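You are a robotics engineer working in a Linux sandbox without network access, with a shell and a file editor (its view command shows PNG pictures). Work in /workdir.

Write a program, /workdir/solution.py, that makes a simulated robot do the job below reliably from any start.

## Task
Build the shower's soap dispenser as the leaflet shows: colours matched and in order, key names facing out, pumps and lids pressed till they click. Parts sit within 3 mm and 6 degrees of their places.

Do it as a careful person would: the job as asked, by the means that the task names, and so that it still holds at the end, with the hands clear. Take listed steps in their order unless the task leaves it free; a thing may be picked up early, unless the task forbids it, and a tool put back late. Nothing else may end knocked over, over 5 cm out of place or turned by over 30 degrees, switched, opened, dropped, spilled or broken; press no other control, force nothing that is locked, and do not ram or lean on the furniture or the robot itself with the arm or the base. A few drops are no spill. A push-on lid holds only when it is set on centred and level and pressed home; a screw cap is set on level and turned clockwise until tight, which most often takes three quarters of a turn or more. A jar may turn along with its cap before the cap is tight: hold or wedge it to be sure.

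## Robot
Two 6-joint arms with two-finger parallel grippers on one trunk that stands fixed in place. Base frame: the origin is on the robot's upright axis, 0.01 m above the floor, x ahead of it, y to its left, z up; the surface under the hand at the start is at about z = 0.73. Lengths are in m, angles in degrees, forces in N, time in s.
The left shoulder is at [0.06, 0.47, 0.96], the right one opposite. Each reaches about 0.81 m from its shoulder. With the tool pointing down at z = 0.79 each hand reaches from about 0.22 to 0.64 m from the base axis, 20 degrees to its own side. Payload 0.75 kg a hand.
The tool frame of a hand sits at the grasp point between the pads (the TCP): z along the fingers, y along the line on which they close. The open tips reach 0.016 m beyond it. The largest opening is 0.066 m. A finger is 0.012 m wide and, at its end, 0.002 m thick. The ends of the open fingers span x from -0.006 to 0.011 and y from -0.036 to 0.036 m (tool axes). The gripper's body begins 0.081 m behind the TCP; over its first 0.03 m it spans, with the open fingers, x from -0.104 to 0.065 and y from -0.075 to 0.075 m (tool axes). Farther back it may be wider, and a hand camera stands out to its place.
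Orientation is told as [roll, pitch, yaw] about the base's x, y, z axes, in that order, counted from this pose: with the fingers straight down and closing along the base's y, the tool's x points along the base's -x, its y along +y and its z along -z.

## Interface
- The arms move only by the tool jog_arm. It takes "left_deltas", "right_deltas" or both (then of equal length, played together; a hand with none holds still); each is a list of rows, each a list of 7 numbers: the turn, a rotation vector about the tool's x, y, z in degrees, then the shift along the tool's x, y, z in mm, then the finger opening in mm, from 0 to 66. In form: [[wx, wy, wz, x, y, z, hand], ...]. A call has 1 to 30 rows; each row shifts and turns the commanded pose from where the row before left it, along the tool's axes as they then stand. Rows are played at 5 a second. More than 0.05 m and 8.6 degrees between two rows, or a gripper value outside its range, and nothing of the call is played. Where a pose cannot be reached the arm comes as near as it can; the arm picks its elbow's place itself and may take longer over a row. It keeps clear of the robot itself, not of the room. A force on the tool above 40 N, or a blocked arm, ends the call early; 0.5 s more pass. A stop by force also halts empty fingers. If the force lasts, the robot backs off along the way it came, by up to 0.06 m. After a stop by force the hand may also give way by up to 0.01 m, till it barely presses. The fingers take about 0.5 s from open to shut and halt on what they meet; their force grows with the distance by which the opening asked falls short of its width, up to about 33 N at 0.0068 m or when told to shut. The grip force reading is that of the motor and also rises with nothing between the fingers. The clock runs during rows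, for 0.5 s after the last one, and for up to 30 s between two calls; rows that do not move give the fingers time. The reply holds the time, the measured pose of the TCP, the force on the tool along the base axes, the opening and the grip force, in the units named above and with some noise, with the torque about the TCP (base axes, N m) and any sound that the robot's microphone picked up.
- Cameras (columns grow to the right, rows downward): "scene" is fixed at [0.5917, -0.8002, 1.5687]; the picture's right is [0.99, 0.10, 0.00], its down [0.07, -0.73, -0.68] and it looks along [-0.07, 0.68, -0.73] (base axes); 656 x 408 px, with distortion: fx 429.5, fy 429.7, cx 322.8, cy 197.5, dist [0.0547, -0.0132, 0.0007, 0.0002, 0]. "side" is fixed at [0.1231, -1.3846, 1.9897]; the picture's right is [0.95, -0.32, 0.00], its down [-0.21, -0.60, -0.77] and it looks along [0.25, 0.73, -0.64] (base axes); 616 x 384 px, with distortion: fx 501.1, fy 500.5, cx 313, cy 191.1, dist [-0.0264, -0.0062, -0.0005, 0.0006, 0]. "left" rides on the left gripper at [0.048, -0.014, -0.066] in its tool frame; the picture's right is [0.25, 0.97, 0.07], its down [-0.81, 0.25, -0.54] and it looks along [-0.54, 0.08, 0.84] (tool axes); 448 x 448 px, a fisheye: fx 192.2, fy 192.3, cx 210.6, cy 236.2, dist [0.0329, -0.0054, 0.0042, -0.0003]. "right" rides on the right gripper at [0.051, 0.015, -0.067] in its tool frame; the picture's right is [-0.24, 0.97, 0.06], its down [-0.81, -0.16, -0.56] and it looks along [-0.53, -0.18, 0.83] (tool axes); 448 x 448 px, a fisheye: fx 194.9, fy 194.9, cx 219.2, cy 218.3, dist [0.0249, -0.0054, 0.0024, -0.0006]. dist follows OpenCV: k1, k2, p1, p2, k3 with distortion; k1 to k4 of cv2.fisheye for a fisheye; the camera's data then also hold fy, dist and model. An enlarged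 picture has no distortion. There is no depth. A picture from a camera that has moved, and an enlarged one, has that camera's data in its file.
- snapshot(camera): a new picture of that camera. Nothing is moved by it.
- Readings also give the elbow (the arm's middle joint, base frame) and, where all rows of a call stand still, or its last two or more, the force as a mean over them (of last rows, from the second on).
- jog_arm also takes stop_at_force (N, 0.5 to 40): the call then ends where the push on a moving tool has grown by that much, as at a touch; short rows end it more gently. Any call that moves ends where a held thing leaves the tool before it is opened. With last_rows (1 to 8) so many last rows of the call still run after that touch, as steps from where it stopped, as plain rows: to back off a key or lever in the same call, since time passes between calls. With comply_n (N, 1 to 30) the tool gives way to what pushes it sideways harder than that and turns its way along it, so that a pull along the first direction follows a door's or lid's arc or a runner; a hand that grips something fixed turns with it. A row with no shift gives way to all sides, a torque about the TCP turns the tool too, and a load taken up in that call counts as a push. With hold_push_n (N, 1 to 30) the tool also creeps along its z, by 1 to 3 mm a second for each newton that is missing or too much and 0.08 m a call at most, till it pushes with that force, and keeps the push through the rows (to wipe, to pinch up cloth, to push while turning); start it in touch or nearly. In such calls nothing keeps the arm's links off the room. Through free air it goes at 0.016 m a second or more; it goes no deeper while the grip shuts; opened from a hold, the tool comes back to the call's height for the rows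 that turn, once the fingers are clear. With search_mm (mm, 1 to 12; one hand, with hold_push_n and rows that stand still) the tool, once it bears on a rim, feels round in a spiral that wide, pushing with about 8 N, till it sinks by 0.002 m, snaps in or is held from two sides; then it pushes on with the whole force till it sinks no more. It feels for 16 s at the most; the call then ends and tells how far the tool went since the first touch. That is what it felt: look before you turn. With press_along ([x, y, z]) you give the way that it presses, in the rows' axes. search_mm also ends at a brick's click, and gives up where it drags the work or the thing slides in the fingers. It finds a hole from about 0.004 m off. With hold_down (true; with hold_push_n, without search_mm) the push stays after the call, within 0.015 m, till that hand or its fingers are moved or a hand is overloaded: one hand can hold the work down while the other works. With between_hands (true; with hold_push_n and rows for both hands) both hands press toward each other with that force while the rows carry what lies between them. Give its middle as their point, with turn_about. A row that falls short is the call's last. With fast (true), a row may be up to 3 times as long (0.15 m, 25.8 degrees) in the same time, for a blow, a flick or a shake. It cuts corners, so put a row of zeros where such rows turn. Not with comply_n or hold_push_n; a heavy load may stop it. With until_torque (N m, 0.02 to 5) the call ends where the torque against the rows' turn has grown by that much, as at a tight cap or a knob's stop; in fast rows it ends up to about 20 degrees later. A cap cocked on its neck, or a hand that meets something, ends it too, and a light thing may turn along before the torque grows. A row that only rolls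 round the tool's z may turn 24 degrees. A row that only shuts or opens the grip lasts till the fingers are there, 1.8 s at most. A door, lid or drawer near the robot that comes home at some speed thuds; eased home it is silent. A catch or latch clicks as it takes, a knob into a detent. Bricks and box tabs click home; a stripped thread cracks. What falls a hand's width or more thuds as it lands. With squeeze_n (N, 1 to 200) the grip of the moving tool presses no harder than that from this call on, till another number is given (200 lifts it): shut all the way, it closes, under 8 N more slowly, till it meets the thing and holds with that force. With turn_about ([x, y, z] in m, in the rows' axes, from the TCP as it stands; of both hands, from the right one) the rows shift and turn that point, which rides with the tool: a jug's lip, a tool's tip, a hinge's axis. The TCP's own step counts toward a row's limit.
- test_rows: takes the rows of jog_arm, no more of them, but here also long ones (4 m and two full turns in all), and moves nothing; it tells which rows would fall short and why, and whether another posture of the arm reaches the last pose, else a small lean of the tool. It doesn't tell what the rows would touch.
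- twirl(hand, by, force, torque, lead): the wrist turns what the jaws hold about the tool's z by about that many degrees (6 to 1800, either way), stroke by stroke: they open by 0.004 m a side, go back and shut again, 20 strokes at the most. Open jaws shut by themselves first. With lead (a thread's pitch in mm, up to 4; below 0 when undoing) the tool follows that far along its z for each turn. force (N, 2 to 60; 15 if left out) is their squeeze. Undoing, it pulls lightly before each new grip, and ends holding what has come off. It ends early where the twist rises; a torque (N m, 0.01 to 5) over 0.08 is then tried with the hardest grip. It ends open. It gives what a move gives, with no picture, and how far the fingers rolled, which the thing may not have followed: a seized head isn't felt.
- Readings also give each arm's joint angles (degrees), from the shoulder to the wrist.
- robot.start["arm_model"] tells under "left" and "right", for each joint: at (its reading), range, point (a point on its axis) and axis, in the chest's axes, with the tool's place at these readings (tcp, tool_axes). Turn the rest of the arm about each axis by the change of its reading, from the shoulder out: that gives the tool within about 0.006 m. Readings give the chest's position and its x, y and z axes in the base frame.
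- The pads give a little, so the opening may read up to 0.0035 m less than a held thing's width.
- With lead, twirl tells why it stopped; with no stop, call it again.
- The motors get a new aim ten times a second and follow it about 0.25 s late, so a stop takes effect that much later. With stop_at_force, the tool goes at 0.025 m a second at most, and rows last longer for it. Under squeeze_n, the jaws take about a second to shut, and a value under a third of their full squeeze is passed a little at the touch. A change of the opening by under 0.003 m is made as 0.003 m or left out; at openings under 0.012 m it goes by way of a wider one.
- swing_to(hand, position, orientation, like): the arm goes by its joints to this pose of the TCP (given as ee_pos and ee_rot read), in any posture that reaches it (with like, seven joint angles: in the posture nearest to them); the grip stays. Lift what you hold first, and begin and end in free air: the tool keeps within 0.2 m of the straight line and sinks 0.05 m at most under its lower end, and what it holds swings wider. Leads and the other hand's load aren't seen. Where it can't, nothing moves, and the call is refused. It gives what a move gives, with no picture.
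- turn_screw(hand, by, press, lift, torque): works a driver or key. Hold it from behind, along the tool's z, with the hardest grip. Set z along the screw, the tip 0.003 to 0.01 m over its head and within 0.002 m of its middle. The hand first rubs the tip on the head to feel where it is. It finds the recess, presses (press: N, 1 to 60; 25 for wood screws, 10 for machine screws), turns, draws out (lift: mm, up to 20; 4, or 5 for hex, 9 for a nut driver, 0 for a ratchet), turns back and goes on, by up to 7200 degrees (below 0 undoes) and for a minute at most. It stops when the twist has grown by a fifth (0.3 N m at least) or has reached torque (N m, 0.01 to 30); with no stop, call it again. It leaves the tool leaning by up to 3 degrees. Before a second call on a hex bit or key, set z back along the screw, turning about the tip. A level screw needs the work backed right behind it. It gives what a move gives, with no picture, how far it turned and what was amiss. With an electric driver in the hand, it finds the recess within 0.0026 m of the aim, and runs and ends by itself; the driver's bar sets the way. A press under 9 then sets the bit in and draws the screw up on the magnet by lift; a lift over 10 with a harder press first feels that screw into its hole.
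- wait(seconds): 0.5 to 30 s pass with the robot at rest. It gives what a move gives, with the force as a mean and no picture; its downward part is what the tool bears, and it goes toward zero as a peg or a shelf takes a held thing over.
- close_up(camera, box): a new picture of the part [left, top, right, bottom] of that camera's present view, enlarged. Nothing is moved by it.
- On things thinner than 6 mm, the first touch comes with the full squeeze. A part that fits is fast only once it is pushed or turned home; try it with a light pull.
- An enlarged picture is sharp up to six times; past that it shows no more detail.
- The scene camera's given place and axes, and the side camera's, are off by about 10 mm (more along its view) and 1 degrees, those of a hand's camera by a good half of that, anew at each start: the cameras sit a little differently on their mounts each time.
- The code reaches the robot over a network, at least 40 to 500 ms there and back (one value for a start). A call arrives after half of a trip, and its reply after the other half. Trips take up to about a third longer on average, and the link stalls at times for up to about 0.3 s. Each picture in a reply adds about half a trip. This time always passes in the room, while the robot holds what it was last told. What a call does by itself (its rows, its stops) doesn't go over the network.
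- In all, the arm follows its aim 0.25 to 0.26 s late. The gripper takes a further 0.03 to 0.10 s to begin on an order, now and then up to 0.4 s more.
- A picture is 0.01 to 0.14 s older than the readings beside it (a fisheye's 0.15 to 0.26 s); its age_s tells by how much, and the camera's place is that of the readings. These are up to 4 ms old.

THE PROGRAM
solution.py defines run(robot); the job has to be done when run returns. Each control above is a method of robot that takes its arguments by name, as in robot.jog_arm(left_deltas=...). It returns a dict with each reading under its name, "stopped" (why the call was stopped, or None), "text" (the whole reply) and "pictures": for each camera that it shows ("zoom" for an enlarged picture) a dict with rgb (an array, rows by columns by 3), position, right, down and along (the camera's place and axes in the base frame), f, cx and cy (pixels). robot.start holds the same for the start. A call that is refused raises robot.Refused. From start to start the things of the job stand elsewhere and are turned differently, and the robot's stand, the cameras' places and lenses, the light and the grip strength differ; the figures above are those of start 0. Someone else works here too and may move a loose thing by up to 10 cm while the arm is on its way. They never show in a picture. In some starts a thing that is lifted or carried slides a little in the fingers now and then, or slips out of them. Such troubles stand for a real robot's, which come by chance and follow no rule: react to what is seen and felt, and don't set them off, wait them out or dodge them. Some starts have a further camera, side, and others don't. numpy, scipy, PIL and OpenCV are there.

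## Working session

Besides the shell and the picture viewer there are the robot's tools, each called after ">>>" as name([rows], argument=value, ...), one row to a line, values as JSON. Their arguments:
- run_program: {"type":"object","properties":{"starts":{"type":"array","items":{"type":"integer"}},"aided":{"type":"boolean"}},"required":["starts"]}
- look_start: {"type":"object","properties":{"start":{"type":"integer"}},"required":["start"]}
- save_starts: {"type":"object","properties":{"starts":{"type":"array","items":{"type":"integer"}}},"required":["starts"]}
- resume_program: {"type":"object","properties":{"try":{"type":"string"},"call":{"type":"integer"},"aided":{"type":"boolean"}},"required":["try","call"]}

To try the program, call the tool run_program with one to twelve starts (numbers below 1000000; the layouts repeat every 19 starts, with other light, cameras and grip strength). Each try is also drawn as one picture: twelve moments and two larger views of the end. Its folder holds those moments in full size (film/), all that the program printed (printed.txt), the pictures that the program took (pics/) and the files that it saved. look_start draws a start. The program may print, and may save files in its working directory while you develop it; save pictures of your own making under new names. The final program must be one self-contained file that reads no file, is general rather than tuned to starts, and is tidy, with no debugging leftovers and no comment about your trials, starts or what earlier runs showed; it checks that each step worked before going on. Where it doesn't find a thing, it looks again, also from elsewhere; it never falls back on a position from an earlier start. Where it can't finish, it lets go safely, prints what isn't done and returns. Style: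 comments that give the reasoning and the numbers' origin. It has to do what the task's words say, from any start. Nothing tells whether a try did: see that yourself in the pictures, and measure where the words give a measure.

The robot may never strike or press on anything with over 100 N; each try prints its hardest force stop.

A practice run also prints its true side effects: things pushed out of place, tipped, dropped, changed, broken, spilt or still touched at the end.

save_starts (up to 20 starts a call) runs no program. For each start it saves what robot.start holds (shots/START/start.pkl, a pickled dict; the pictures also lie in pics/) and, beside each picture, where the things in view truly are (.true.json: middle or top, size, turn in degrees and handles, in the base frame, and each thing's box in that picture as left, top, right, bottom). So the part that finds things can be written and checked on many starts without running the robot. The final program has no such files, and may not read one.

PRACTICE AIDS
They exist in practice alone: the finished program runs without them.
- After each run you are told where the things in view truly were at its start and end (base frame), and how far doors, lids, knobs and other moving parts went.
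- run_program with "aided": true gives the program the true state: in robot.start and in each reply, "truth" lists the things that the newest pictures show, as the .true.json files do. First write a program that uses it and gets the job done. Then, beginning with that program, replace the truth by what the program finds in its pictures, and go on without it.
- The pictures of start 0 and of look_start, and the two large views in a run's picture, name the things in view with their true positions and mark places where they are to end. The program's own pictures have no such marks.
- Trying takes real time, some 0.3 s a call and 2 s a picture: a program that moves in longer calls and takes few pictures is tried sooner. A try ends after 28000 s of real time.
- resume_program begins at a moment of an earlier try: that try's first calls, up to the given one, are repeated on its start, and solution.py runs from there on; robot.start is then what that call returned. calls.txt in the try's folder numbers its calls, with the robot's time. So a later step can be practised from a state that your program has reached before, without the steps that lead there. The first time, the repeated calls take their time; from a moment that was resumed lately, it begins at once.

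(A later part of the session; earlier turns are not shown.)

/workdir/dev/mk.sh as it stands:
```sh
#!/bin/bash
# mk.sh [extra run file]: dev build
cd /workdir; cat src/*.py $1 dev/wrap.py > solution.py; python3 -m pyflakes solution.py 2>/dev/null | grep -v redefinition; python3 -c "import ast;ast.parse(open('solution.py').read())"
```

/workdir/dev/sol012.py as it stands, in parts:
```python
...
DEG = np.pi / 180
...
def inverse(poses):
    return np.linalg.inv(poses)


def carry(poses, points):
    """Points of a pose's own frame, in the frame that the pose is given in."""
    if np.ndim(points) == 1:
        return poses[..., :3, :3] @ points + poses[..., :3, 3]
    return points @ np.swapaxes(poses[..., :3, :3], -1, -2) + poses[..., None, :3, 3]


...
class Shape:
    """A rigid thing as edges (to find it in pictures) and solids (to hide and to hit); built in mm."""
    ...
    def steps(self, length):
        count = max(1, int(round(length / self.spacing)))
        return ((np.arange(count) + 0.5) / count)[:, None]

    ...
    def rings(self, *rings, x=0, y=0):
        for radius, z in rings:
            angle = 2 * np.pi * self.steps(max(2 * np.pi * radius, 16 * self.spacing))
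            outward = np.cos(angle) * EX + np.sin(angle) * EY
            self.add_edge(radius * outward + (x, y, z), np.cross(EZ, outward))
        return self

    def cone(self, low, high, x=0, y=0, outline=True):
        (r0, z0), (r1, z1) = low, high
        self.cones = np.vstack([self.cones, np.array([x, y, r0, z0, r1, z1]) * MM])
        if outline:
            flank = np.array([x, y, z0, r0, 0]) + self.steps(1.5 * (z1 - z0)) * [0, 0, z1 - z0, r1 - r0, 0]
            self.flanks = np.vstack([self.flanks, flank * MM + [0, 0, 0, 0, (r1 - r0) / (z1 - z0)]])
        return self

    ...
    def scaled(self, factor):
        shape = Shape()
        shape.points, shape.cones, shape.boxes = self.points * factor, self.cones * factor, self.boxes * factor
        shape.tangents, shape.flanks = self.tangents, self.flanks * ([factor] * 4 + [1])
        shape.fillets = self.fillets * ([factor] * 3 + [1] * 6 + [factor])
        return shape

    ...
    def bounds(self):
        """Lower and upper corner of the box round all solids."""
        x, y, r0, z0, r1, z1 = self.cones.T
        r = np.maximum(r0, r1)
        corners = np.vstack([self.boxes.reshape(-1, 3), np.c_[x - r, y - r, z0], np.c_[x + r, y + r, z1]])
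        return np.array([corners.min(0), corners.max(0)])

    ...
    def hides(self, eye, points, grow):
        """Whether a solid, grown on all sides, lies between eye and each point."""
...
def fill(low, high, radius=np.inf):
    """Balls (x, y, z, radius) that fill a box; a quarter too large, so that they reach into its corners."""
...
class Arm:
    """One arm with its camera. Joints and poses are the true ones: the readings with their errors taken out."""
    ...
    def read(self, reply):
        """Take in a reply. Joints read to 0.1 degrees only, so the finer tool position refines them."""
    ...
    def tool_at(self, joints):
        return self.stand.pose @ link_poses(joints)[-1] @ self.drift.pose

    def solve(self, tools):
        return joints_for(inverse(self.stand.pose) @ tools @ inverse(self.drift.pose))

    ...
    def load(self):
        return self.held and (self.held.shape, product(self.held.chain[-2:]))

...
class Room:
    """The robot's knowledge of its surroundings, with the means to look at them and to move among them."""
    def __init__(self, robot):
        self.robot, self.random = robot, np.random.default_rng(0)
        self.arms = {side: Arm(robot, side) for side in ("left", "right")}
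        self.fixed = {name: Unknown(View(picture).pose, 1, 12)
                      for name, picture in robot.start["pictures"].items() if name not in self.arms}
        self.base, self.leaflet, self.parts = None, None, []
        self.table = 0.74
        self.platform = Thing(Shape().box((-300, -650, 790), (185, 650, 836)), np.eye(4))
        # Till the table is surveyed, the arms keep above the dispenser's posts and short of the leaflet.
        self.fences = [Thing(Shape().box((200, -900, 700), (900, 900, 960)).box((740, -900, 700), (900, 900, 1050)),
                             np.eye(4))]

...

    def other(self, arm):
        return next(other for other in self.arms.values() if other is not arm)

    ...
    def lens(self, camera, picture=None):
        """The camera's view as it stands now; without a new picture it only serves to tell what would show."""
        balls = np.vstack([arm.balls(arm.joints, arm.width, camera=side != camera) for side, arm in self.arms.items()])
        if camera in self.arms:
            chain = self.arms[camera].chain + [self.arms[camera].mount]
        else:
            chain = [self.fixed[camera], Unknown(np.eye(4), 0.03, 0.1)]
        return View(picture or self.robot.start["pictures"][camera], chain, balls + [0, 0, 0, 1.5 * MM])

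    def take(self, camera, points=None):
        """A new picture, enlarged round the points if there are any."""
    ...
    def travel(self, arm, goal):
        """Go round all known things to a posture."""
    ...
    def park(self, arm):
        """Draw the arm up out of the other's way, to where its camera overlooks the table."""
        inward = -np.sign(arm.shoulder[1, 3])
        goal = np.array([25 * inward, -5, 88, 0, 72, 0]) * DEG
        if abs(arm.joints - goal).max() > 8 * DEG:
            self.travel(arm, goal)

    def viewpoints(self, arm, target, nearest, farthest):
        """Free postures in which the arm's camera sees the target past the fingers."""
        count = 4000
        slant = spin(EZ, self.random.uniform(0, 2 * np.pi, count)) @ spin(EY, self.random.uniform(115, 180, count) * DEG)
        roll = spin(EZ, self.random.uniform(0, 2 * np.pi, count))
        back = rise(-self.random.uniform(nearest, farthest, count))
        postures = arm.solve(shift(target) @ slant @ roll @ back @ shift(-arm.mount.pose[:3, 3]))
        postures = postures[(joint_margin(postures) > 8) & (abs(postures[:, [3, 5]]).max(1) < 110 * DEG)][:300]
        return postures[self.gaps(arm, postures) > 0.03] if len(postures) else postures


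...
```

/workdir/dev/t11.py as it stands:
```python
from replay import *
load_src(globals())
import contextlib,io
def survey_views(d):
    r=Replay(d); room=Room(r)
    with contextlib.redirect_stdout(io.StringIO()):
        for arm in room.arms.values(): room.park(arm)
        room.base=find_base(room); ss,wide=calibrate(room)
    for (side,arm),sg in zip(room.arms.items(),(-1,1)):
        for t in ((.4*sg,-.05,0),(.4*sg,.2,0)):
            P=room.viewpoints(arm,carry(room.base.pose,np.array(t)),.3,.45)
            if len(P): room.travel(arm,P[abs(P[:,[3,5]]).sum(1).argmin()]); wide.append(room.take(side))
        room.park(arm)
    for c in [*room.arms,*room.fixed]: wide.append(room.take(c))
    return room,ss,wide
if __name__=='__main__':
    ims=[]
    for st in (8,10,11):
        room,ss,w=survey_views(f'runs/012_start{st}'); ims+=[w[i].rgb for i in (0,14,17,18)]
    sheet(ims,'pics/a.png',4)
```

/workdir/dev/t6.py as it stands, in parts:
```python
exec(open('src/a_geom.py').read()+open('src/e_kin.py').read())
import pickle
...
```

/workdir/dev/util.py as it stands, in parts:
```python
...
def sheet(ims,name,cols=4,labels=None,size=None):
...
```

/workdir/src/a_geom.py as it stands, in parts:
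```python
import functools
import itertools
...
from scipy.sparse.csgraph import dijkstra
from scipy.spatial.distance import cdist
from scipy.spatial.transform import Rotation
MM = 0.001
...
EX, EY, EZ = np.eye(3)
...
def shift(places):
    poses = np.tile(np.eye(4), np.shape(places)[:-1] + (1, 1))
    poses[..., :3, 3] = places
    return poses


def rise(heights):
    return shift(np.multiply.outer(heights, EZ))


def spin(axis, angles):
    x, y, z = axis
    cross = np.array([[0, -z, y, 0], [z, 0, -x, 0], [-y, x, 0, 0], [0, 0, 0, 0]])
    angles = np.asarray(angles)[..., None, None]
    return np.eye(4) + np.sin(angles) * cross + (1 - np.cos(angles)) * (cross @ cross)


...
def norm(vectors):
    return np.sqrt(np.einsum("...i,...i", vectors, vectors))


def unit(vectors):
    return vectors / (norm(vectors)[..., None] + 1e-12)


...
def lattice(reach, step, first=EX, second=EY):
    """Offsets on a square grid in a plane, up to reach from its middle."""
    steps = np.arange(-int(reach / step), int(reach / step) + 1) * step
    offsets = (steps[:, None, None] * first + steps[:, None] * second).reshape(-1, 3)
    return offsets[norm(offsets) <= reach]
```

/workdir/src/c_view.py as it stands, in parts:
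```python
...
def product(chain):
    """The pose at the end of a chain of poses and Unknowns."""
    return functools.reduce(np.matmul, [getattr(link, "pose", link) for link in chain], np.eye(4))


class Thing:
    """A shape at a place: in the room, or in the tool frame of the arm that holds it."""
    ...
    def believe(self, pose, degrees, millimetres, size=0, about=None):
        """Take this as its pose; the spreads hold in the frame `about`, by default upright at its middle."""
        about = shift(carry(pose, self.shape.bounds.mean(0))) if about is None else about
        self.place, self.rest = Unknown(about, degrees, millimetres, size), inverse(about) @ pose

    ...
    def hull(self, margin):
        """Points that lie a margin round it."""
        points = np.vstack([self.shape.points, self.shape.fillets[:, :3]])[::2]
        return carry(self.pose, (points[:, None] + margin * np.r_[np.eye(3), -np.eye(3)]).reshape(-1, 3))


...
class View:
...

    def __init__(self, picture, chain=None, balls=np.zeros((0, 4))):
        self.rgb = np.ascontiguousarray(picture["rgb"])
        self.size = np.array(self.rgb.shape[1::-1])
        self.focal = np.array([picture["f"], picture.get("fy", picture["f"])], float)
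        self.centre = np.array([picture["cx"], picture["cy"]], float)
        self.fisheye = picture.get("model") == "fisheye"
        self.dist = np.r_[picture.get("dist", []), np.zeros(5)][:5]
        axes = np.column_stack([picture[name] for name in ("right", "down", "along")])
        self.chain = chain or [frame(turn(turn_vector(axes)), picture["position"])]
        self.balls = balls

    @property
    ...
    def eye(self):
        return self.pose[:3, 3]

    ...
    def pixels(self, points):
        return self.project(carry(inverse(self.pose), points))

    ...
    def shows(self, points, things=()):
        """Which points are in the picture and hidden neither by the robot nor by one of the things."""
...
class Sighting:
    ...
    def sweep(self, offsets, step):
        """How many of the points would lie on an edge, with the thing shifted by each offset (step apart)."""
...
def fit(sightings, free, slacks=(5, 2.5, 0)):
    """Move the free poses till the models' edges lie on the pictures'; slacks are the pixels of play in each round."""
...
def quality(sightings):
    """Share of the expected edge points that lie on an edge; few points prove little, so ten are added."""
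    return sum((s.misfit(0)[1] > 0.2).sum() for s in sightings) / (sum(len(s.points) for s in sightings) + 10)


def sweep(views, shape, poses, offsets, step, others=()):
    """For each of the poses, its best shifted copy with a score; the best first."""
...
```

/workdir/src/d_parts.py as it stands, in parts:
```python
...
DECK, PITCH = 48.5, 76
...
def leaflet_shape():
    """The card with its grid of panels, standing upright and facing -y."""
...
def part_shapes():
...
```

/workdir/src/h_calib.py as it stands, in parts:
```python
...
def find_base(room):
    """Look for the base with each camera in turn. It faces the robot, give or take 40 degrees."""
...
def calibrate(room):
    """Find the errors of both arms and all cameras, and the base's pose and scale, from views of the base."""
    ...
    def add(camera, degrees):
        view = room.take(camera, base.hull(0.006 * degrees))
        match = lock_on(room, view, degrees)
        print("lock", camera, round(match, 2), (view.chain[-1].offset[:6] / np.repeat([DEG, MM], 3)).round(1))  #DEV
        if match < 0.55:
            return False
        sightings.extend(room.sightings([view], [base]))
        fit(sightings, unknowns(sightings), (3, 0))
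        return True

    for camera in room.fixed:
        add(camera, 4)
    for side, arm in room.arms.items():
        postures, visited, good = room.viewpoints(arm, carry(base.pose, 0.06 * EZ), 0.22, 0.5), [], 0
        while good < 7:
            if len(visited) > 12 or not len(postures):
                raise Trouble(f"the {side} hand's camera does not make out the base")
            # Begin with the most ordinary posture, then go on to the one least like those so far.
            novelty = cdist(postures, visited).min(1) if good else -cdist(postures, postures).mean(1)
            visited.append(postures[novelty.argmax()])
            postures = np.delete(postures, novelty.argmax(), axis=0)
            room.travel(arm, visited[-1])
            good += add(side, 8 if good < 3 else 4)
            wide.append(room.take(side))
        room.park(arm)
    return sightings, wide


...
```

View /workdir/pics/a.png

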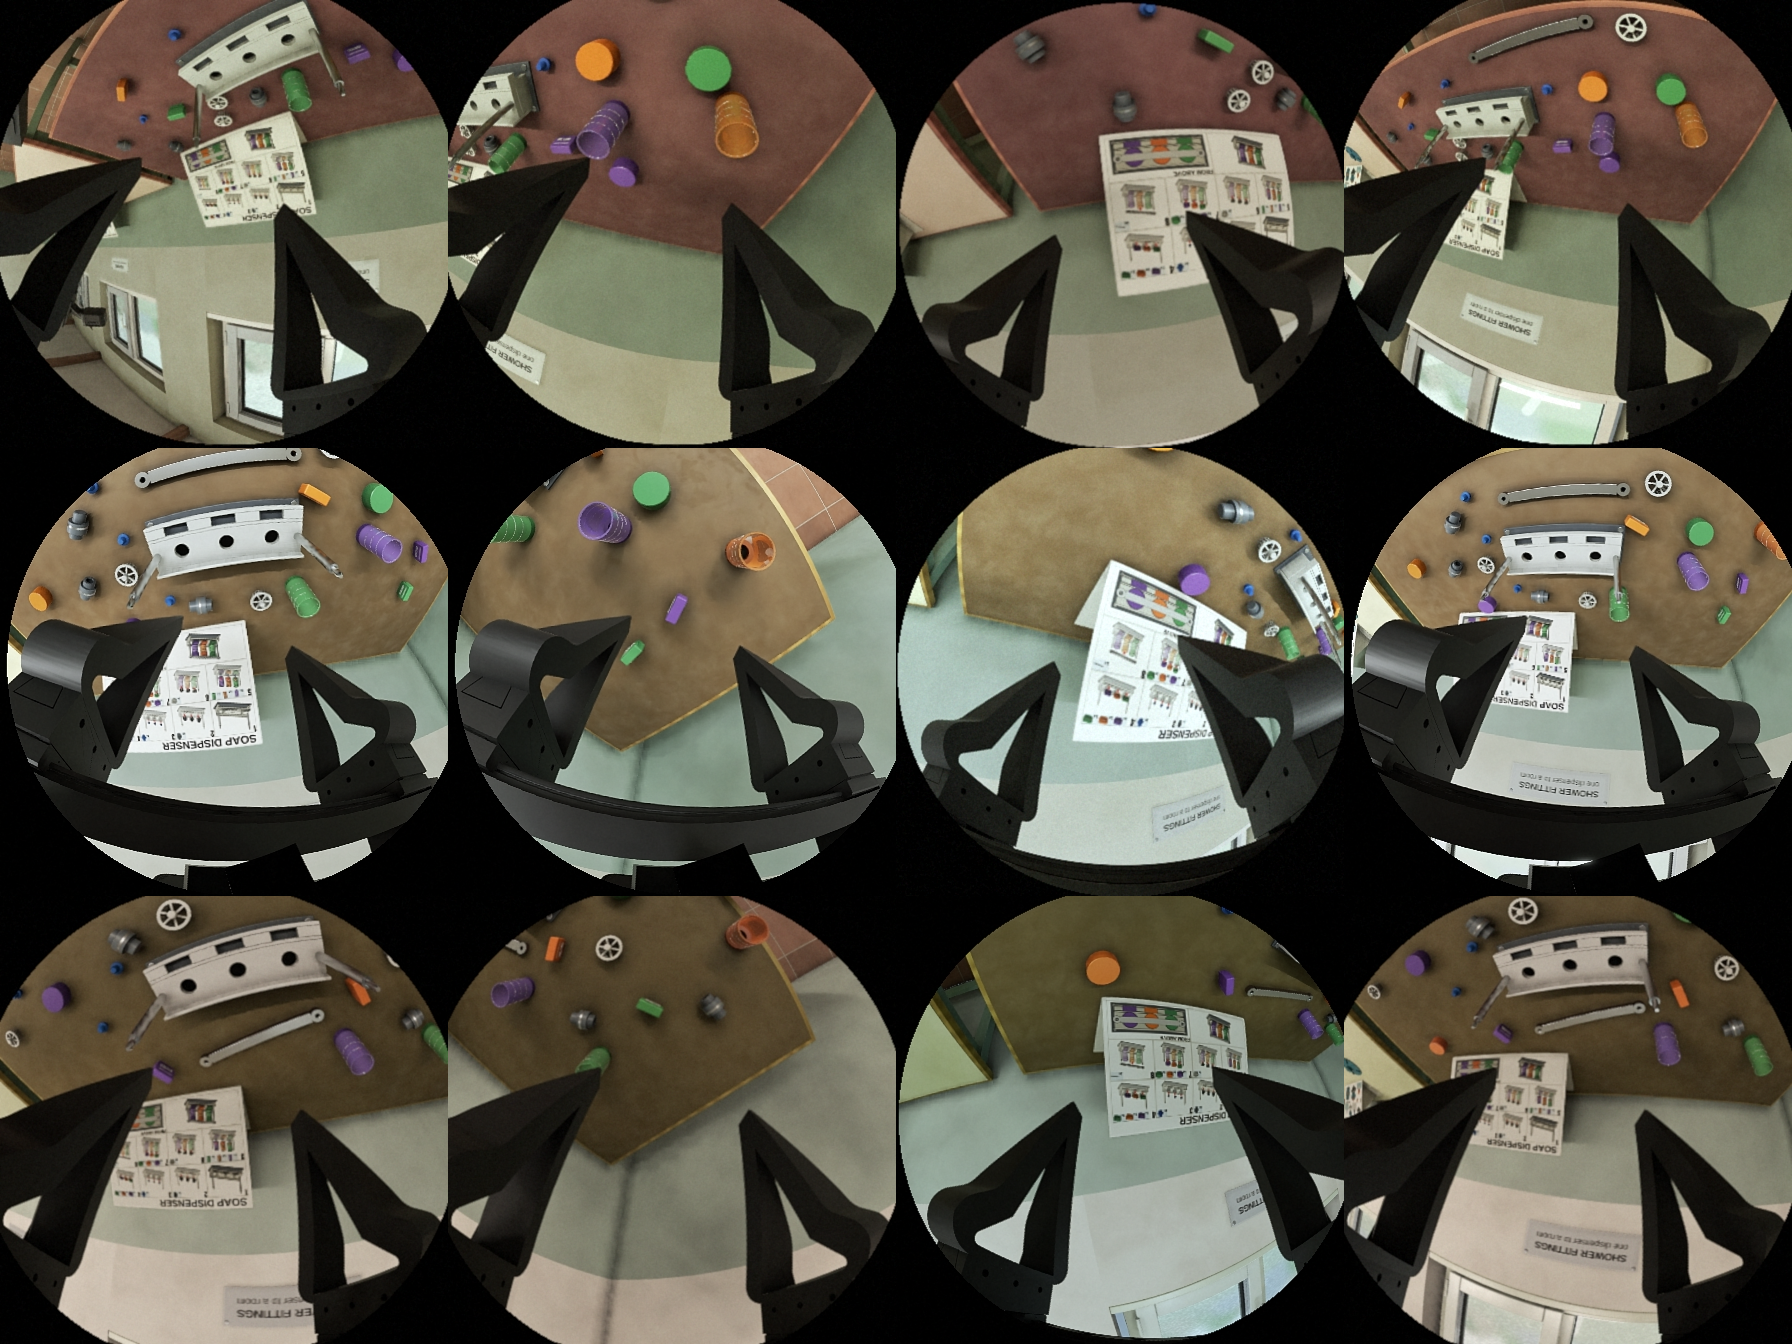

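```bash
cd /workdir && cat > dev/t12.py <<'E'
from t11 import *
class R: pass
M=[]
for d in glob.glob('shots/*/start.pkl'):
    r=R(); r.start=pickle.load(open(d,'rb'))
    for s in ('left','right'):
        m=Arm(r,s).mount.pose; M.append(np.r_[abs(m[:3,3])*1000,np.arccos(m[2,2])/DEG,np.arctan2(*carry(inverse(m),np.zeros(3))[1:])/DEG,r.start['pictures'][s]['f']])
print(np.percentile(M,[0,10,50,90,100],axis=0).round(0))
out=[]
for st in (0,8,10,11):
    room,ss,w=survey_views(f'runs/012_start{st}')
    g=np.stack(np.meshgrid(np.arange(-.7,.7,.004),np.arange(.4,-.28,-.004),[.013]),-1)[:,:,0]; P=carry(room.base.pose,g.reshape(-1,3)); C=[]
    for v in w:
        sh=v.shows(P,room.things); px=np.round(v.pixels(P[sh])).astype(int); c=np.full((len(P),3),np.nan); c[sh]=v.rgb[px[:,1],px[:,0]]; C.append(c)
    out.append(cv2.resize(np.nan_to_num(np.nanmedian(C,0)).reshape(g.shape).astype(np.uint8),None,fx=2.5,fy=2.5))
sheet(out,'pics/a.png',2)
E
time python3 dev/t12.py 2>&1 | grep -v Warn
```

```text
  out.append(cv2.resize(np.nan_to_num(np.nanmedian(C,0)).reshape(g.shape).astype(np.uint8),None,fx=2.5,fy=2.5))
[[ 42.   7.  62.  32.  -6. 183.]
 [ 44.   9.  62.  33.  -3. 192.]
 [ 49.  14.  65.  37.   2. 202.]
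 [ 54.  19.  68.  40.   6. 210.]
 [ 58.  21.  68.  41.  10. 222.]]
real	0m47.565s
user	1m15.851s
sys	0m2.301s
```

View /workdir/pics/a.png

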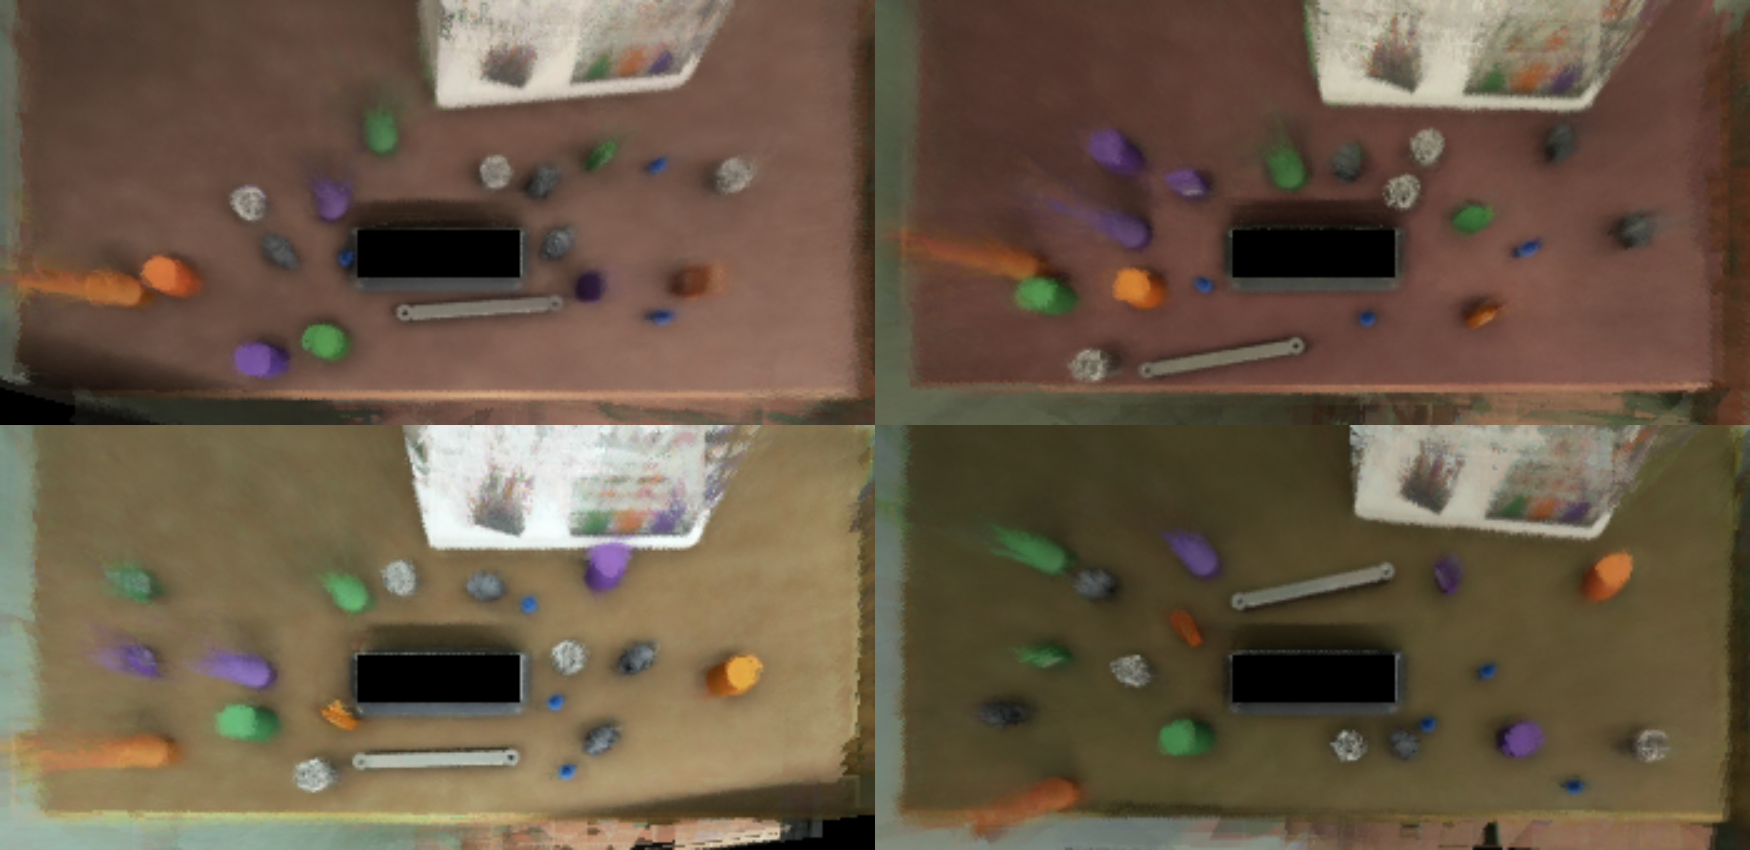

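```bash
cd /workdir && cat >> src/d_parts.py <<'E'


SOAPS = ("green", "orange", "purple")


@dataclasses.dataclass(eq=False)
class Kind:
    name: str
    colours: tuple
    seat: tuple         # y and z of its place on the base
    entry: float        # how far above its place it meets the narrow part of its seat
    clear: float        # how far above its place it is free of its seat
    holds: tuple        # where to grip: height, width, and the axis along which the fingers close
    tumbles: tuple      # the turns about its x, in degrees, in which it can lie on a table; the usual one first
    round: bool = True
    clicks: bool = False


# In the order of the leaflet's steps.
KINDS = (Kind("pump", ("grey",), (0, 32.5), 16, 16, ((29, 38, EY), (24.75, 49.5, EZ)), (90, 0, 180), clicks=True),
         Kind("valve", ("blue",), (0, 73), 9, 9, ((19, 13, EY),), (0, 64, 116)),
         Kind("key", SOAPS, (-38.85, 38.5), 10, 10, ((26, 17.4, EY), (26, 47.4, EX)), (0, 90, 180, 270), round=False),
         Kind("tank", SOAPS, (0, 69.5), 15, 29, ((68, 49.6, EY),), (0, 90)),
         Kind("strainer", ("grey",), (0, 138), 22, 22, ((31.5, 11, EY),), (0, 72, 149)),
         Kind("lid", SOAPS, (0, 150.5), 12, 24, ((17, 55.4, EY),), (0, 90, 180), clicks=True),
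         Kind("bar", ("grey",), (0, 180), 21, 21, ((8, 19, EY),), (0, 90), round=False))


class Part(Thing):
    def __init__(self, kind, colour, shape, pose):
        super().__init__(shape, pose)
        self.kind, self.colour, self.seated = kind, colour, False

    def __str__(self):
        return f"{self.colour} {self.kind.name}"


def resting_poses(kind, shape, tumbles, step):
    """The part lying with its middle over a table's origin, in these tumbles and turned in steps of degrees."""
    poses = []
    for tumble in tumbles:
        pose = spin(EX, tumble * DEG) @ shift(-shape.bounds.mean(0))
        outermost = shape.points if kind.round else np.array(list(itertools.product(*shape.bounds.T)))
        yaws = [0] if kind.round and tumble % 180 == 0 else np.arange(0, 360, step)
        poses.extend(spin(EZ, np.multiply(yaws, DEG)) @ rise(-carry(pose, outermost)[:, 2].min()) @ pose)
    return np.array(poses)
E
sed -i 's/^import functools/import dataclasses\nimport functools/' src/a_geom.py
cat > src/i_find.py <<'E'


# ---------------------------------------------------------------- finding the leaflet and the parts
# A tint is (log red / green, log blue / green), which hardly changes with brightness or shade.
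TINTS = {"grey": (-0.03, 0.05), "green": (-0.68, -0.65), "orange": (0.72, -0.95), "purple": (0.5, 0.85),
         "blue": (-0.75, 0.7)}


def tints(view, points):
    """The picture's tints at these points of the room."""
    columns, rows = np.round(view.pixels(points)).astype(int).clip(0, view.size - 1).T
    levels = np.log(view.rgb[rows, columns] + 6.0)
    return levels[:, [0, 2]] - levels[:, [1]]


def colours(room, view, points):
    """The name of the colour at each point; "table" where there is none of the parts' colours."""
    cast, table = room.casts[view.camera]
    return np.array([*TINTS, "table"])[cdist(tints(view, points), [*(cast + list(TINTS.values())), table]).argmin(1)]


def learn_casts(room, views):
    """Each camera's tint of the white deck and of the table."""
    deck = carry(room.base.pose, np.array(list(itertools.product(range(-105, 106, 10), (-22, 20), [DECK + 4]))) * MM)
    table = carry(room.base.pose, lattice(0.18, 0.02) * [2.5, 1, 0])
    for camera in {view.camera for view in views}:
        seen = [np.vstack([tints(view, points[view.shows(points, room.things)]) for view in views
                           if view.camera == camera]) for points in (deck, table)]
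        room.casts[camera] = [np.median(values, axis=0) if len(values) else np.zeros(2) for values in seen]


def close_ups(room, thing, margin, count=2, without=None):
    """Enlarged pictures of a thing from the cameras that see it best."""
    points, merits = thing.hull(0.0)[::18], {}
    for camera in [*room.arms, *room.fixed]:
        lens = room.lens(camera)
        share = lens.shows(points, [other for other in room.things if other is not thing]).mean()
        if share > 0.25 and camera != without:
            merits[camera] = share ** 2 * np.sqrt(lens.focal[0] / norm(lens.eye - thing.middle))
    return [room.take(camera, thing.hull(margin)) for camera in sorted(merits, key=merits.get, reverse=True)[:count]]


def best_views(room, views, point, count):
    """The views that show a point of the table largest."""
    views = [view for view in views if view.shows(point[None], room.things)[0]]
    return sorted(views, key=lambda view: norm(view.eye - point) / view.focal[0])[:count]


def read_leaflet(room, views):
    """Find the leaflet, which leans behind the base; returns the colours of its view from above, left to right."""
    shape, lean = leaflet_shape(), spin(EX, -30 * DEG)
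    spots = room.base.pose @ shift([(x, 0.27, 0) for x in np.arange(-0.4, 0.41, 0.1)])
    near = best_views(room, views, carry(room.base.pose, np.array([0.1, 0.3, 0.1])), 8)
    poses = (spots[:, None] @ spin(EZ, np.arange(-16, 17, 4) * DEG) @ lean).reshape(-1, 4, 4)
    leaflet = Thing(shape, sweep(near, shape, poses, lattice(0.08, 8 * MM), 8 * MM, room.things)[0][1])
    leaflet.believe(leaflet.pose, 4, 15, 0.04)
    close = close_ups(room, leaflet, 0.02)
    sightings = room.sightings(views + close, [leaflet])
    fit(sightings, [leaflet.place], (6, 4, 2.5, 0))
    order = []
    for x in (49, 99, 149):     # the three keys in that panel, mm from the card's middle and lower edge
        points = carry(leaflet.pose, lattice(4 * MM, 2 * MM, EX, EZ) + [x * MM, 0, 24 * MM])
        seen = np.concatenate([colours(room, view, points[view.shows(points, room.things)]) for view in views + close])
        order.append(max(SOAPS, key=list(seen).count))
    print("leaflet", round(quality(sightings), 2), order, (inverse(room.base.pose) @ leaflet.pose)[:3, 3].round(3), leaflet.place.offset.round(3))  #DEV
    if quality(sightings) < 0.5 or len(set(order)) < 3:
        return None
    room.leaflet = leaflet
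    return order


def refine(room, part, views, free=()):
    """Fit a part that lies on a level surface to these views; returns how well it fits."""
    part.believe(part.pose, (0.5, 0.5, 0 if part.kind.round and abs(part.pose[2, 2]) > 0.99 else 8), (4, 4, 1))
    sightings = room.sightings(views, [part])
    fit(sightings, [part.place, *free])
    return quality(sightings)


def name_side(room, key, views):
    """Above zero if the key's name and white stripes are on its -y face, below zero if on the other."""
    verdict = 0.0
    for view, side in itertools.product(views, (-1, 1)):
        face = np.array(list(itertools.product(range(-12, 13, 3), [side * 10], np.arange(14, 32, 0.5))))
        points = carry(key.pose, face * MM * room.scale)
        shown = view.shows(points, [thing for thing in room.things if thing is not key])
        facing = side * key.pose[:3, 1] @ unit(view.eye - key.middle)
        if facing > 0.2 and shown.mean() > 0.7:
            strength = norm(tints(view, points[shown]) - room.casts[view.camera][0])
            pale = (strength < 0.5 * np.percentile(strength, 80)).mean()
            print("   pale", key, view.camera, side, round(facing, 2), round(pale, 2))  #DEV
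            verdict += -side * facing * np.clip(pale / 0.06 - 1, -1, 1)
    return verdict


class TableMap:
    """The colours that views show 13 mm over the table (the height of the flattest part), on a grid."""
    STEP = 4 * MM

    def __init__(self, room):
        self.room, self.views, self.names, self.weights = room, [], [], []
        # The base is bolted to the middle of a table that is 1.3 m wide, 0.21 m from its front edge.
        grid = np.stack(np.meshgrid(np.arange(-0.64, 0.64, self.STEP), np.arange(-0.2, 0.47, self.STEP), [0.0]), -1)
        grid[(abs(grid[..., 0]) < 0.13) & (abs(grid[..., 1] + 0.012) < 0.04), 2] = DECK * MM * room.scale
        self.size, self.floor = grid.shape[:2], carry(room.base.pose, grid.reshape(-1, 3))
        self.cells, self.tree = self.floor + 13 * MM * EZ, KDTree(self.floor[:, :2])

    def add(self, view):
        rays = view.eye - self.cells
        self.views.append(view)
        self.names.append(colours(self.room, view, self.cells))
        # Near and steep views smear a tall thing least.
        self.weights.append(view.shows(self.cells, self.room.things) * view.focal[0] * rays[:, 2] ** 2 / norm(rays) ** 3)

    def explain(self, thing):
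        """Discount what a known thing covers."""
        local = inverse(thing.pose)
        near = np.array(self.tree.query_ball_point(thing.middle[:2], 0.25))
        for view, weights in zip(self.views, self.weights):
            weights[near] *= ~thing.shape.hides(carry(local, view.eye), carry(local, self.cells[near]), 4 * MM)

    def votes(self, colour):
        """For each cell, the share of the views that show this colour there."""
        return sum(w * (names == colour) for w, names in zip(self.weights, self.names)) / (sum(self.weights) + 30)

    def guesses(self, kind, tumbles, votes, cell, views):
        """The best few poses of a kind of part that would cover this cell and lie on voted cells all along."""
        shape = self.room.shapes[kind.name]
        radius = Thing(shape, np.eye(4)).radius
        near = np.array(self.tree.query_ball_point(self.floor[cell, :2], radius + 0.01))
        near = near[votes[near] > 0.15]
        poses = resting_poses(kind, shape, tumbles, min(15, 6 * MM / radius / DEG))
        cores = carry(poses, fill(*shape.bounds)[:, :3])[:, None, :, :2] + self.floor[near, None, :2]
        support = votes[self.tree.query(cores)[1]].mean(-1)
        found = []
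        for pose, backed in zip(poses, support > max(0.3, 0.6 * support.max(initial=0))):
            if backed.any():
                places = self.floor[near[backed]]
                middle = places.mean(0)
                found += sweep(views, shape, [shift(middle) @ pose], places - middle, self.STEP, self.room.things)
        return [(score, kind, pose) for score, pose in found]

    def identify(self, colour, votes, cell, tumbled):
        """The part of this colour that lies at a cell, or None."""
        room, kinds = self.room, [kind for kind in KINDS if colour in kind.colours]
        spot = Thing(Shape().cone((45, 0), (45, 60)).rings((45, 5), (45, 60)), shift(self.floor[cell]))
        close = close_ups(room, spot, 0.02)
        views = close + best_views(room, self.views, self.cells[cell], 3)
        best, best_match = None, 0.55
        report = []  #DEV
        for kind in kinds:
            guesses = self.guesses(kind, kind.tumbles if tumbled else kind.tumbles[:1], votes, cell, views)
            for _, _, pose in sorted(guesses, key=lambda guess: -guess[0])[:5]:
                part = Part(kind, colour, room.shapes[kind.name], pose)
                match = refine(room, part, views)
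                report.append((round(float(match), 2), kind.name, int(np.arctan2(part.pose[1, 0], part.pose[0, 0]) / DEG)))  #DEV
                if match > best_match:
                    best, best_match = part, match
        print("identify", colour, round(votes[cell], 2), self.floor[cell].round(3), [v.camera for v in close], sorted(set(report))[::-1][:6])  #DEV
        if best and best.kind.name == "key" and name_side(room, best, close) < 0:
            best.believe(best.pose @ spin(EZ, np.pi))
        return best

    def find_parts(self, tumbled):
        """Add to the room the parts that it lacks and that show in the views."""
        for colour in TINTS:
            tried = np.zeros(len(self.cells), bool)
            for _ in range(len(self.room.lacking(colour)) + 3):
                votes = self.votes(colour)
                blobs = cv2.GaussianBlur(votes.reshape(self.size), (0, 0), 2).ravel() * ~tried
                if blobs.max() < 0.2 or not self.room.lacking(colour):
                    break
                part = self.identify(colour, votes, blobs.argmax(), tumbled)
                if part and part.kind in self.room.lacking(colour):
                    self.room.parts.append(part)
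                    self.explain(part)
                else:
                    tried |= norm(self.cells - self.cells[blobs.argmax()]) < 0.03


def tour(room):
    """Pictures of the table's ends and middle from close above, one after another."""
    for arm, side in zip(room.arms.values(), (-1, 1)):
        for x, y in ((0.2, 0.1), (0.45, 0.15), (0.4, -0.1)):
            target = carry(room.base.pose, np.array([side * x, y, 0]))
            postures = room.viewpoints(arm, target, 0.3, 0.42)
            if len(postures):
                rays = unit((arm.tool_at(postures) @ arm.mount.pose)[:, :3, 3] - target)
                room.travel(arm, postures[(rays[:, 2] - 0.1 * abs(postures[:, [3, 5]]).sum(1)).argmax()])
                yield room.take(arm.side)
        room.park(arm)
E
python3 - <<'E'
s=open('src/a_geom.py').read().replace('from scipy.spatial.d','from scipy.spatial import KDTree\nfrom scipy.spatial.d'); open('src/a_geom.py','w').write(s)
s=open('src/c_view.py').read().replace("def __init__(self, picture, chain=None,","def __init__(self, picture, camera=None, chain=None,").replace("        self.balls = balls\n","        self.camera, self.balls = camera, balls\n"); open('src/c_view.py','w').write(s)
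s=open('src/g_room.py').read()
s=s.replace('''[camera], chain, balls''','''[camera], camera, chain, balls''')
s=s.replace('''        self.table = 0.74
''','''        self.table, self.scale, self.shapes, self.casts = 0.74, 1.0, {}, {}
''')
s=s.replace('''    def other(self''','''    def lacking(self, colour):
        """The kinds of this colour that have not been found, once for each piece."""
        kinds = [kind for kind in KINDS if colour in kind.colours]
        kinds = [kind for kind in kinds for _ in range(1 if kind.name == "bar" else 3 // len(kind.colours))]
        for part in self.parts:
            if part.colour == colour:
                kinds.remove(part.kind)
        return kinds

    def other(self''')
s=s.replace('''        postures = arm.solve(shift(target) @ slant @ roll @ back @ shift(-arm.mount.pose[:3, 3]))
''','''        # The fingers hide the picture's lower half, so the target goes 25 degrees above its centre.
        postures = arm.solve(shift(target) @ slant @ roll @ back @ spin(EX, -25 * DEG) @ inverse(arm.mount.pose))
''')
s=s.replace("[25 * inward, -5, 88, 0, 72, 0]","[25 * inward, 5, 72, 0, 90, 0]")
open('src/g_room.py','w').write(s)
s=open('src/h_calib.py').read()
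s=s.replace('''    return sightings, wide
''','''    room.scale = 1 + base.place.offset[6]
    room.base = Thing(base.shape.scaled(room.scale), base.pose / [room.scale, room.scale, room.scale, 1])
    room.shapes = {name: shape.scaled(room.scale) for name, shape in part_shapes().items()}
    room.table = room.base.pose[2, 3]
    return wide
''').replace("0.22, 0.5), [], 0","0.26, 0.5), [], 0").replace('''    for camera in room.fixed:
        add(camera, 4)
''','''    room.fixed = {camera: pose for camera, pose in room.fixed.items() if add(camera, 4)}
''').replace('''        print("lock",''','''        if match < 0.65: print("lock",''')
open('src/h_calib.py','w').write(s)
E
cat > dev/x2.py <<'E'
def survey(robot):
    room=Room(robot)
    for arm in room.arms.values(): room.park(arm)
    room.base=find_base(room)
    views=calibrate(room)+list(tour(room))
    views+=[room.take(c) for c in [*room.arms,*room.fixed]]
    learn_casts(room,views)
    room.order=read_leaflet(room,views)
    m=TableMap(room)
    for v in views: m.add(v)
    m.find_parts(False)
    return room,m
def run(robot):
    room,m=survey(robot)
    print('scale',room.scale,'found',len(room.parts))
    for t in robot.start['truth']:
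        p=min(room.parts,key=lambda p:norm(p.middle-t['centre'])); print(t['name'],p,((p.middle-t['centre'])/MM).round(0),round((np.arctan2(p.pose[1,0],p.pose[0,0])/DEG-t['yaw']+180)%360-180) if p.kind.name in('key','pump','bar') else '',end='; ')
E
cat >> dev/wrap.py <<'E'
import builtins as _b
_out = open('out.txt', 'w')
def print(*a, **k):
    _b.print(*a, **k, file=_out, flush=True)
    if a and str(a[0]).startswith(('calls', 'Not done', 'Done', '!')): _b.print(*a, **k)
E
dev/mk.sh dev/x2.py
```

```text
(no output)
```

>>> run_program(starts=[0,10,11], aided=true)

```text
start 0: the program crashed; ended at 349 s after 124 calls; force stops 0; side effects: none; picture: runs/013_start0/film.png
truly, at the start (base frame, m): check valve middle [0.509, -0.376, 0.743], turned 137.0 degrees; green push key middle [0.731, -0.217, 0.749], turned -32.0 degrees; green soap tank middle [0.68, 0.129, 0.775], turned 11.0 degrees; filling strainer middle [0.661, -0.06, 0.749], turned -77.0 degrees; check valve middle [0.478, 0.133, 0.743], turned 5.0 degrees; orange push key middle [0.571, -0.405, 0.749], turned -166.0 degrees; orange soap tank middle [0.339, 0.461, 0.775], turned -77.0 degrees; filling strainer middle [0.518, 0.301, 0.749], turned 22.0 degrees; check valve middle [0.742, -0.31, 0.743], turned 40.0 degrees; purple push key middle [0.525, -0.251, 0.749], turned 19.0 degrees; purple soap tank middle [0.556, 0.178, 0.775], turned 2.0 degrees; filling strainer middle [0.748, -0.423, 0.749], turned -36.0 degrees; lock bar middle [0.452, -0.091, 0.737], turned -72.0 degrees; soap pump middle [0.457, 0.234, 0.749], turned -122.0 degrees; green tank lid middle [0.34, 0.127, 0.745], turned -88.0 degrees; soap pump middle [0.667, -0.138, 0.749], turned 157.0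 degrees
truly, at the end (base frame, m): check valve middle [0.509, -0.376, 0.743], turned 137.0 degrees; green push key middle [0.731, -0.217, 0.749], turned -32.0 degrees; green soap tank middle [0.68, 0.129, 0.775], turned 11.0 degrees; filling strainer middle [0.661, -0.06, 0.749], turned -77.0 degrees; check valve middle [0.478, 0.133, 0.743], turned 5.0 degrees; orange push key middle [0.571, -0.405, 0.749], turned -166.0 degrees; orange soap tank middle [0.339, 0.461, 0.775], turned -77.0 degrees; filling strainer middle [0.518, 0.301, 0.749], turned 22.0 degrees; check valve middle [0.742, -0.31, 0.743], turned 40.0 degrees; purple push key middle [0.525, -0.251, 0.749], turned 19.0 degrees; purple soap tank middle [0.556, 0.178, 0.775], turned 2.0 degrees; filling strainer middle [0.748, -0.423, 0.749], turned -36.0 degrees; lock bar middle [0.452, -0.091, 0.737], turned -72.0 degrees; soap pump middle [0.457, 0.234, 0.749], turned -122.0 degrees; green tank lid middle [0.34, 0.127, 0.745], turned -88.0 degrees; soap pump middle [0.667, -0.138, 0.749], turned 157.0 degrees
calls 124 wall 341 in calls 210 cpu 116
Traceback (most recent call last):
  File "solution.py", line 1312, in run
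    try: _run(r)
         ~~~~^^^
  File "solution.py", line 1284, in run
    room,m=survey(robot)
           ~~~~~~^^^^^^^
  File "solution.py", line 1281, in survey
    m.find_parts(False)
    ~~~~~~~~~~~~^^^^^^^
  File "solution.py", line 1252, in find_parts
    part = self.identify(colour, votes, blobs.argmax(), tumbled)
  File "solution.py", line 1240, in identify
    best.believe(best.pose @ spin(EZ, np.pi))
    ~~~~~~~~~~~~^^^^^^^^^^^^^^^^^^^^^^^^^^^^^
TypeError: Thing.believe() missing 2 required positional arguments: 'degrees' and 'millimetres'

start 10: the program ran to its end; ended at 355 s after 132 calls; force stops 0; side effects: none; picture: runs/013_start10/film.png
truly, at the start (base frame, m): check valve middle [0.579, 0.067, 0.748], turned -127.0 degrees; green push key middle [0.689, 0.678, 0.754], turned -6.0 degrees; green soap tank middle [0.631, 0.348, 0.781], turned -104.0 degrees; filling strainer middle [0.641, 0.262, 0.754], turned -105.0 degrees; check valve middle [0.417, 0.045, 0.748], turned 90.0 degrees; orange push key middle [0.436, 0.39, 0.754], turned -122.0 degrees; orange soap tank middle [0.425, 0.701, 0.781], turned 13.0 degrees; filling strainer middle [0.352, 0.431, 0.754], turned -33.0 degrees; check valve middle [0.305, 0.041, 0.748], turned -17.0 degrees; purple push key middle [0.568, 0.687, 0.754], turned 15.0 degrees; purple soap tank middle [0.53, 0.52, 0.781], turned -12.0 degrees; filling strainer middle [0.482, 0.016, 0.754], turned -36.0 degrees; lock bar middle [0.352, 0.246, 0.742], turned -96.0 degrees; soap pump middle [0.468, -0.091, 0.754], turned -57.0 degrees; green tank lid middle [0.448, 0.53, 0.75], turned 76.0 degrees; soap pump middle [0.612, 0.129, 0.754], turned -103.0 degrees
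truly, at the end (base frame, m): check valve middle [0.579, 0.067, 0.748], turned -127.0 degrees; green push key middle [0.689, 0.678, 0.754], turned -6.0 degrees; green soap tank middle [0.631, 0.348, 0.781], turned -104.0 degrees; filling strainer middle [0.641, 0.262, 0.754], turned -105.0 degrees; check valve middle [0.417, 0.045, 0.748], turned 90.0 degrees; orange push key middle [0.436, 0.39, 0.754], turned -122.0 degrees; orange soap tank middle [0.425, 0.701, 0.781], turned 13.0 degrees; filling strainer middle [0.352, 0.431, 0.754], turned -33.0 degrees; check valve middle [0.305, 0.041, 0.748], turned -17.0 degrees; purple push key middle [0.568, 0.687, 0.754], turned 15.0 degrees; purple soap tank middle [0.53, 0.52, 0.781], turned -12.0 degrees; filling strainer middle [0.482, 0.016, 0.754], turned -36.0 degrees; lock bar middle [0.352, 0.246, 0.742], turned -96.0 degrees; soap pump middle [0.468, -0.091, 0.754], turned -57.0 degrees; green tank lid middle [0.448, 0.53, 0.75], turned 76.0 degrees; soap pump middle [0.612, 0.129, 0.754], turned -103.0 degrees
calls 132 wall 357 in calls 216 cpu 123

start 11: the program crashed; ended at 396 s after 128 calls; force stops 0; side effects: none; picture: runs/013_start11/film.png
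truly, at the start (base frame, m): check valve middle [0.473, -0.017, 0.753], turned 161.0 degrees; green push key middle [0.47, 0.687, 0.759], turned -66.0 degrees; green soap tank middle [0.632, 0.697, 0.786], turned -68.0 degrees; filling strainer middle [0.344, 0.202, 0.759], turned 113.0 degrees; check valve middle [0.384, 0.077, 0.753], turned 89.0 degrees; orange push key middle [0.522, 0.465, 0.759], turned -150.0 degrees; orange soap tank middle [0.252, 0.672, 0.786], turned 151.0 degrees; filling strainer middle [0.36, -0.272, 0.759], turned 48.0 degrees; check valve middle [0.29, -0.163, 0.753], turned 86.0 degrees; purple push key middle [0.62, 0.057, 0.759], turned -150.0 degrees; purple soap tank middle [0.638, 0.452, 0.786], turned 48.0 degrees; filling strainer middle [0.45, 0.548, 0.759], turned -117.0 degrees; lock bar middle [0.6, 0.27, 0.747], turned 104.0 degrees; soap pump middle [0.35, 0.116, 0.759], turned 33.0 degrees; green tank lid middle [0.349, 0.46, 0.755], turned 87.0 degrees; soap pump middle [0.589, 0.612, 0.759], turned -55.0 degrees
truly, at the end (base frame, m): check valve middle [0.473, -0.017, 0.753], turned 161.0 degrees; green push key middle [0.47, 0.687, 0.759], turned -66.0 degrees; green soap tank middle [0.632, 0.697, 0.786], turned -68.0 degrees; filling strainer middle [0.344, 0.202, 0.759], turned 113.0 degrees; check valve middle [0.384, 0.077, 0.753], turned 89.0 degrees; orange push key middle [0.522, 0.465, 0.759], turned -150.0 degrees; orange soap tank middle [0.252, 0.672, 0.786], turned 151.0 degrees; filling strainer middle [0.36, -0.272, 0.759], turned 48.0 degrees; check valve middle [0.29, -0.163, 0.753], turned 86.0 degrees; purple push key middle [0.62, 0.057, 0.759], turned -150.0 degrees; purple soap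 tank middle [0.638, 0.452, 0.786], turned 48.0 degrees; filling strainer middle [0.45, 0.548, 0.759], turned -117.0 degrees; lock bar middle [0.6, 0.27, 0.747], turned 104.0 degrees; soap pump middle [0.35, 0.116, 0.759], turned 33.0 degrees; green tank lid middle [0.349, 0.46, 0.755], turned 87.0 degrees; soap pump middle [0.589, 0.612, 0.759], turned -55.0 degrees
calls 128 wall 379 in calls 235 cpu 126
Traceback (most recent call last):
  File "solution.py", line 1312, in run
    try: _run(r)
         ~~~~^^^
  File "solution.py", line 1284, in run
    room,m=survey(robot)
           ~~~~~~^^^^^^^
  File "solution.py", line 1281, in survey
    m.find_parts(False)
    ~~~~~~~~~~~~^^^^^^^
  File "solution.py", line 1252, in find_parts
    part = self.identify(colour, votes, blobs.argmax(), tumbled)
  File "solution.py", line 1240, in identify
    best.believe(best.pose @ spin(EZ, np.pi))
    ~~~~~~~~~~~~^^^^^^^^^^^^^^^^^^^^^^^^^^^^^
TypeError: Thing.believe() missing 2 required positional arguments: 'degrees' and 'millimetres'
```

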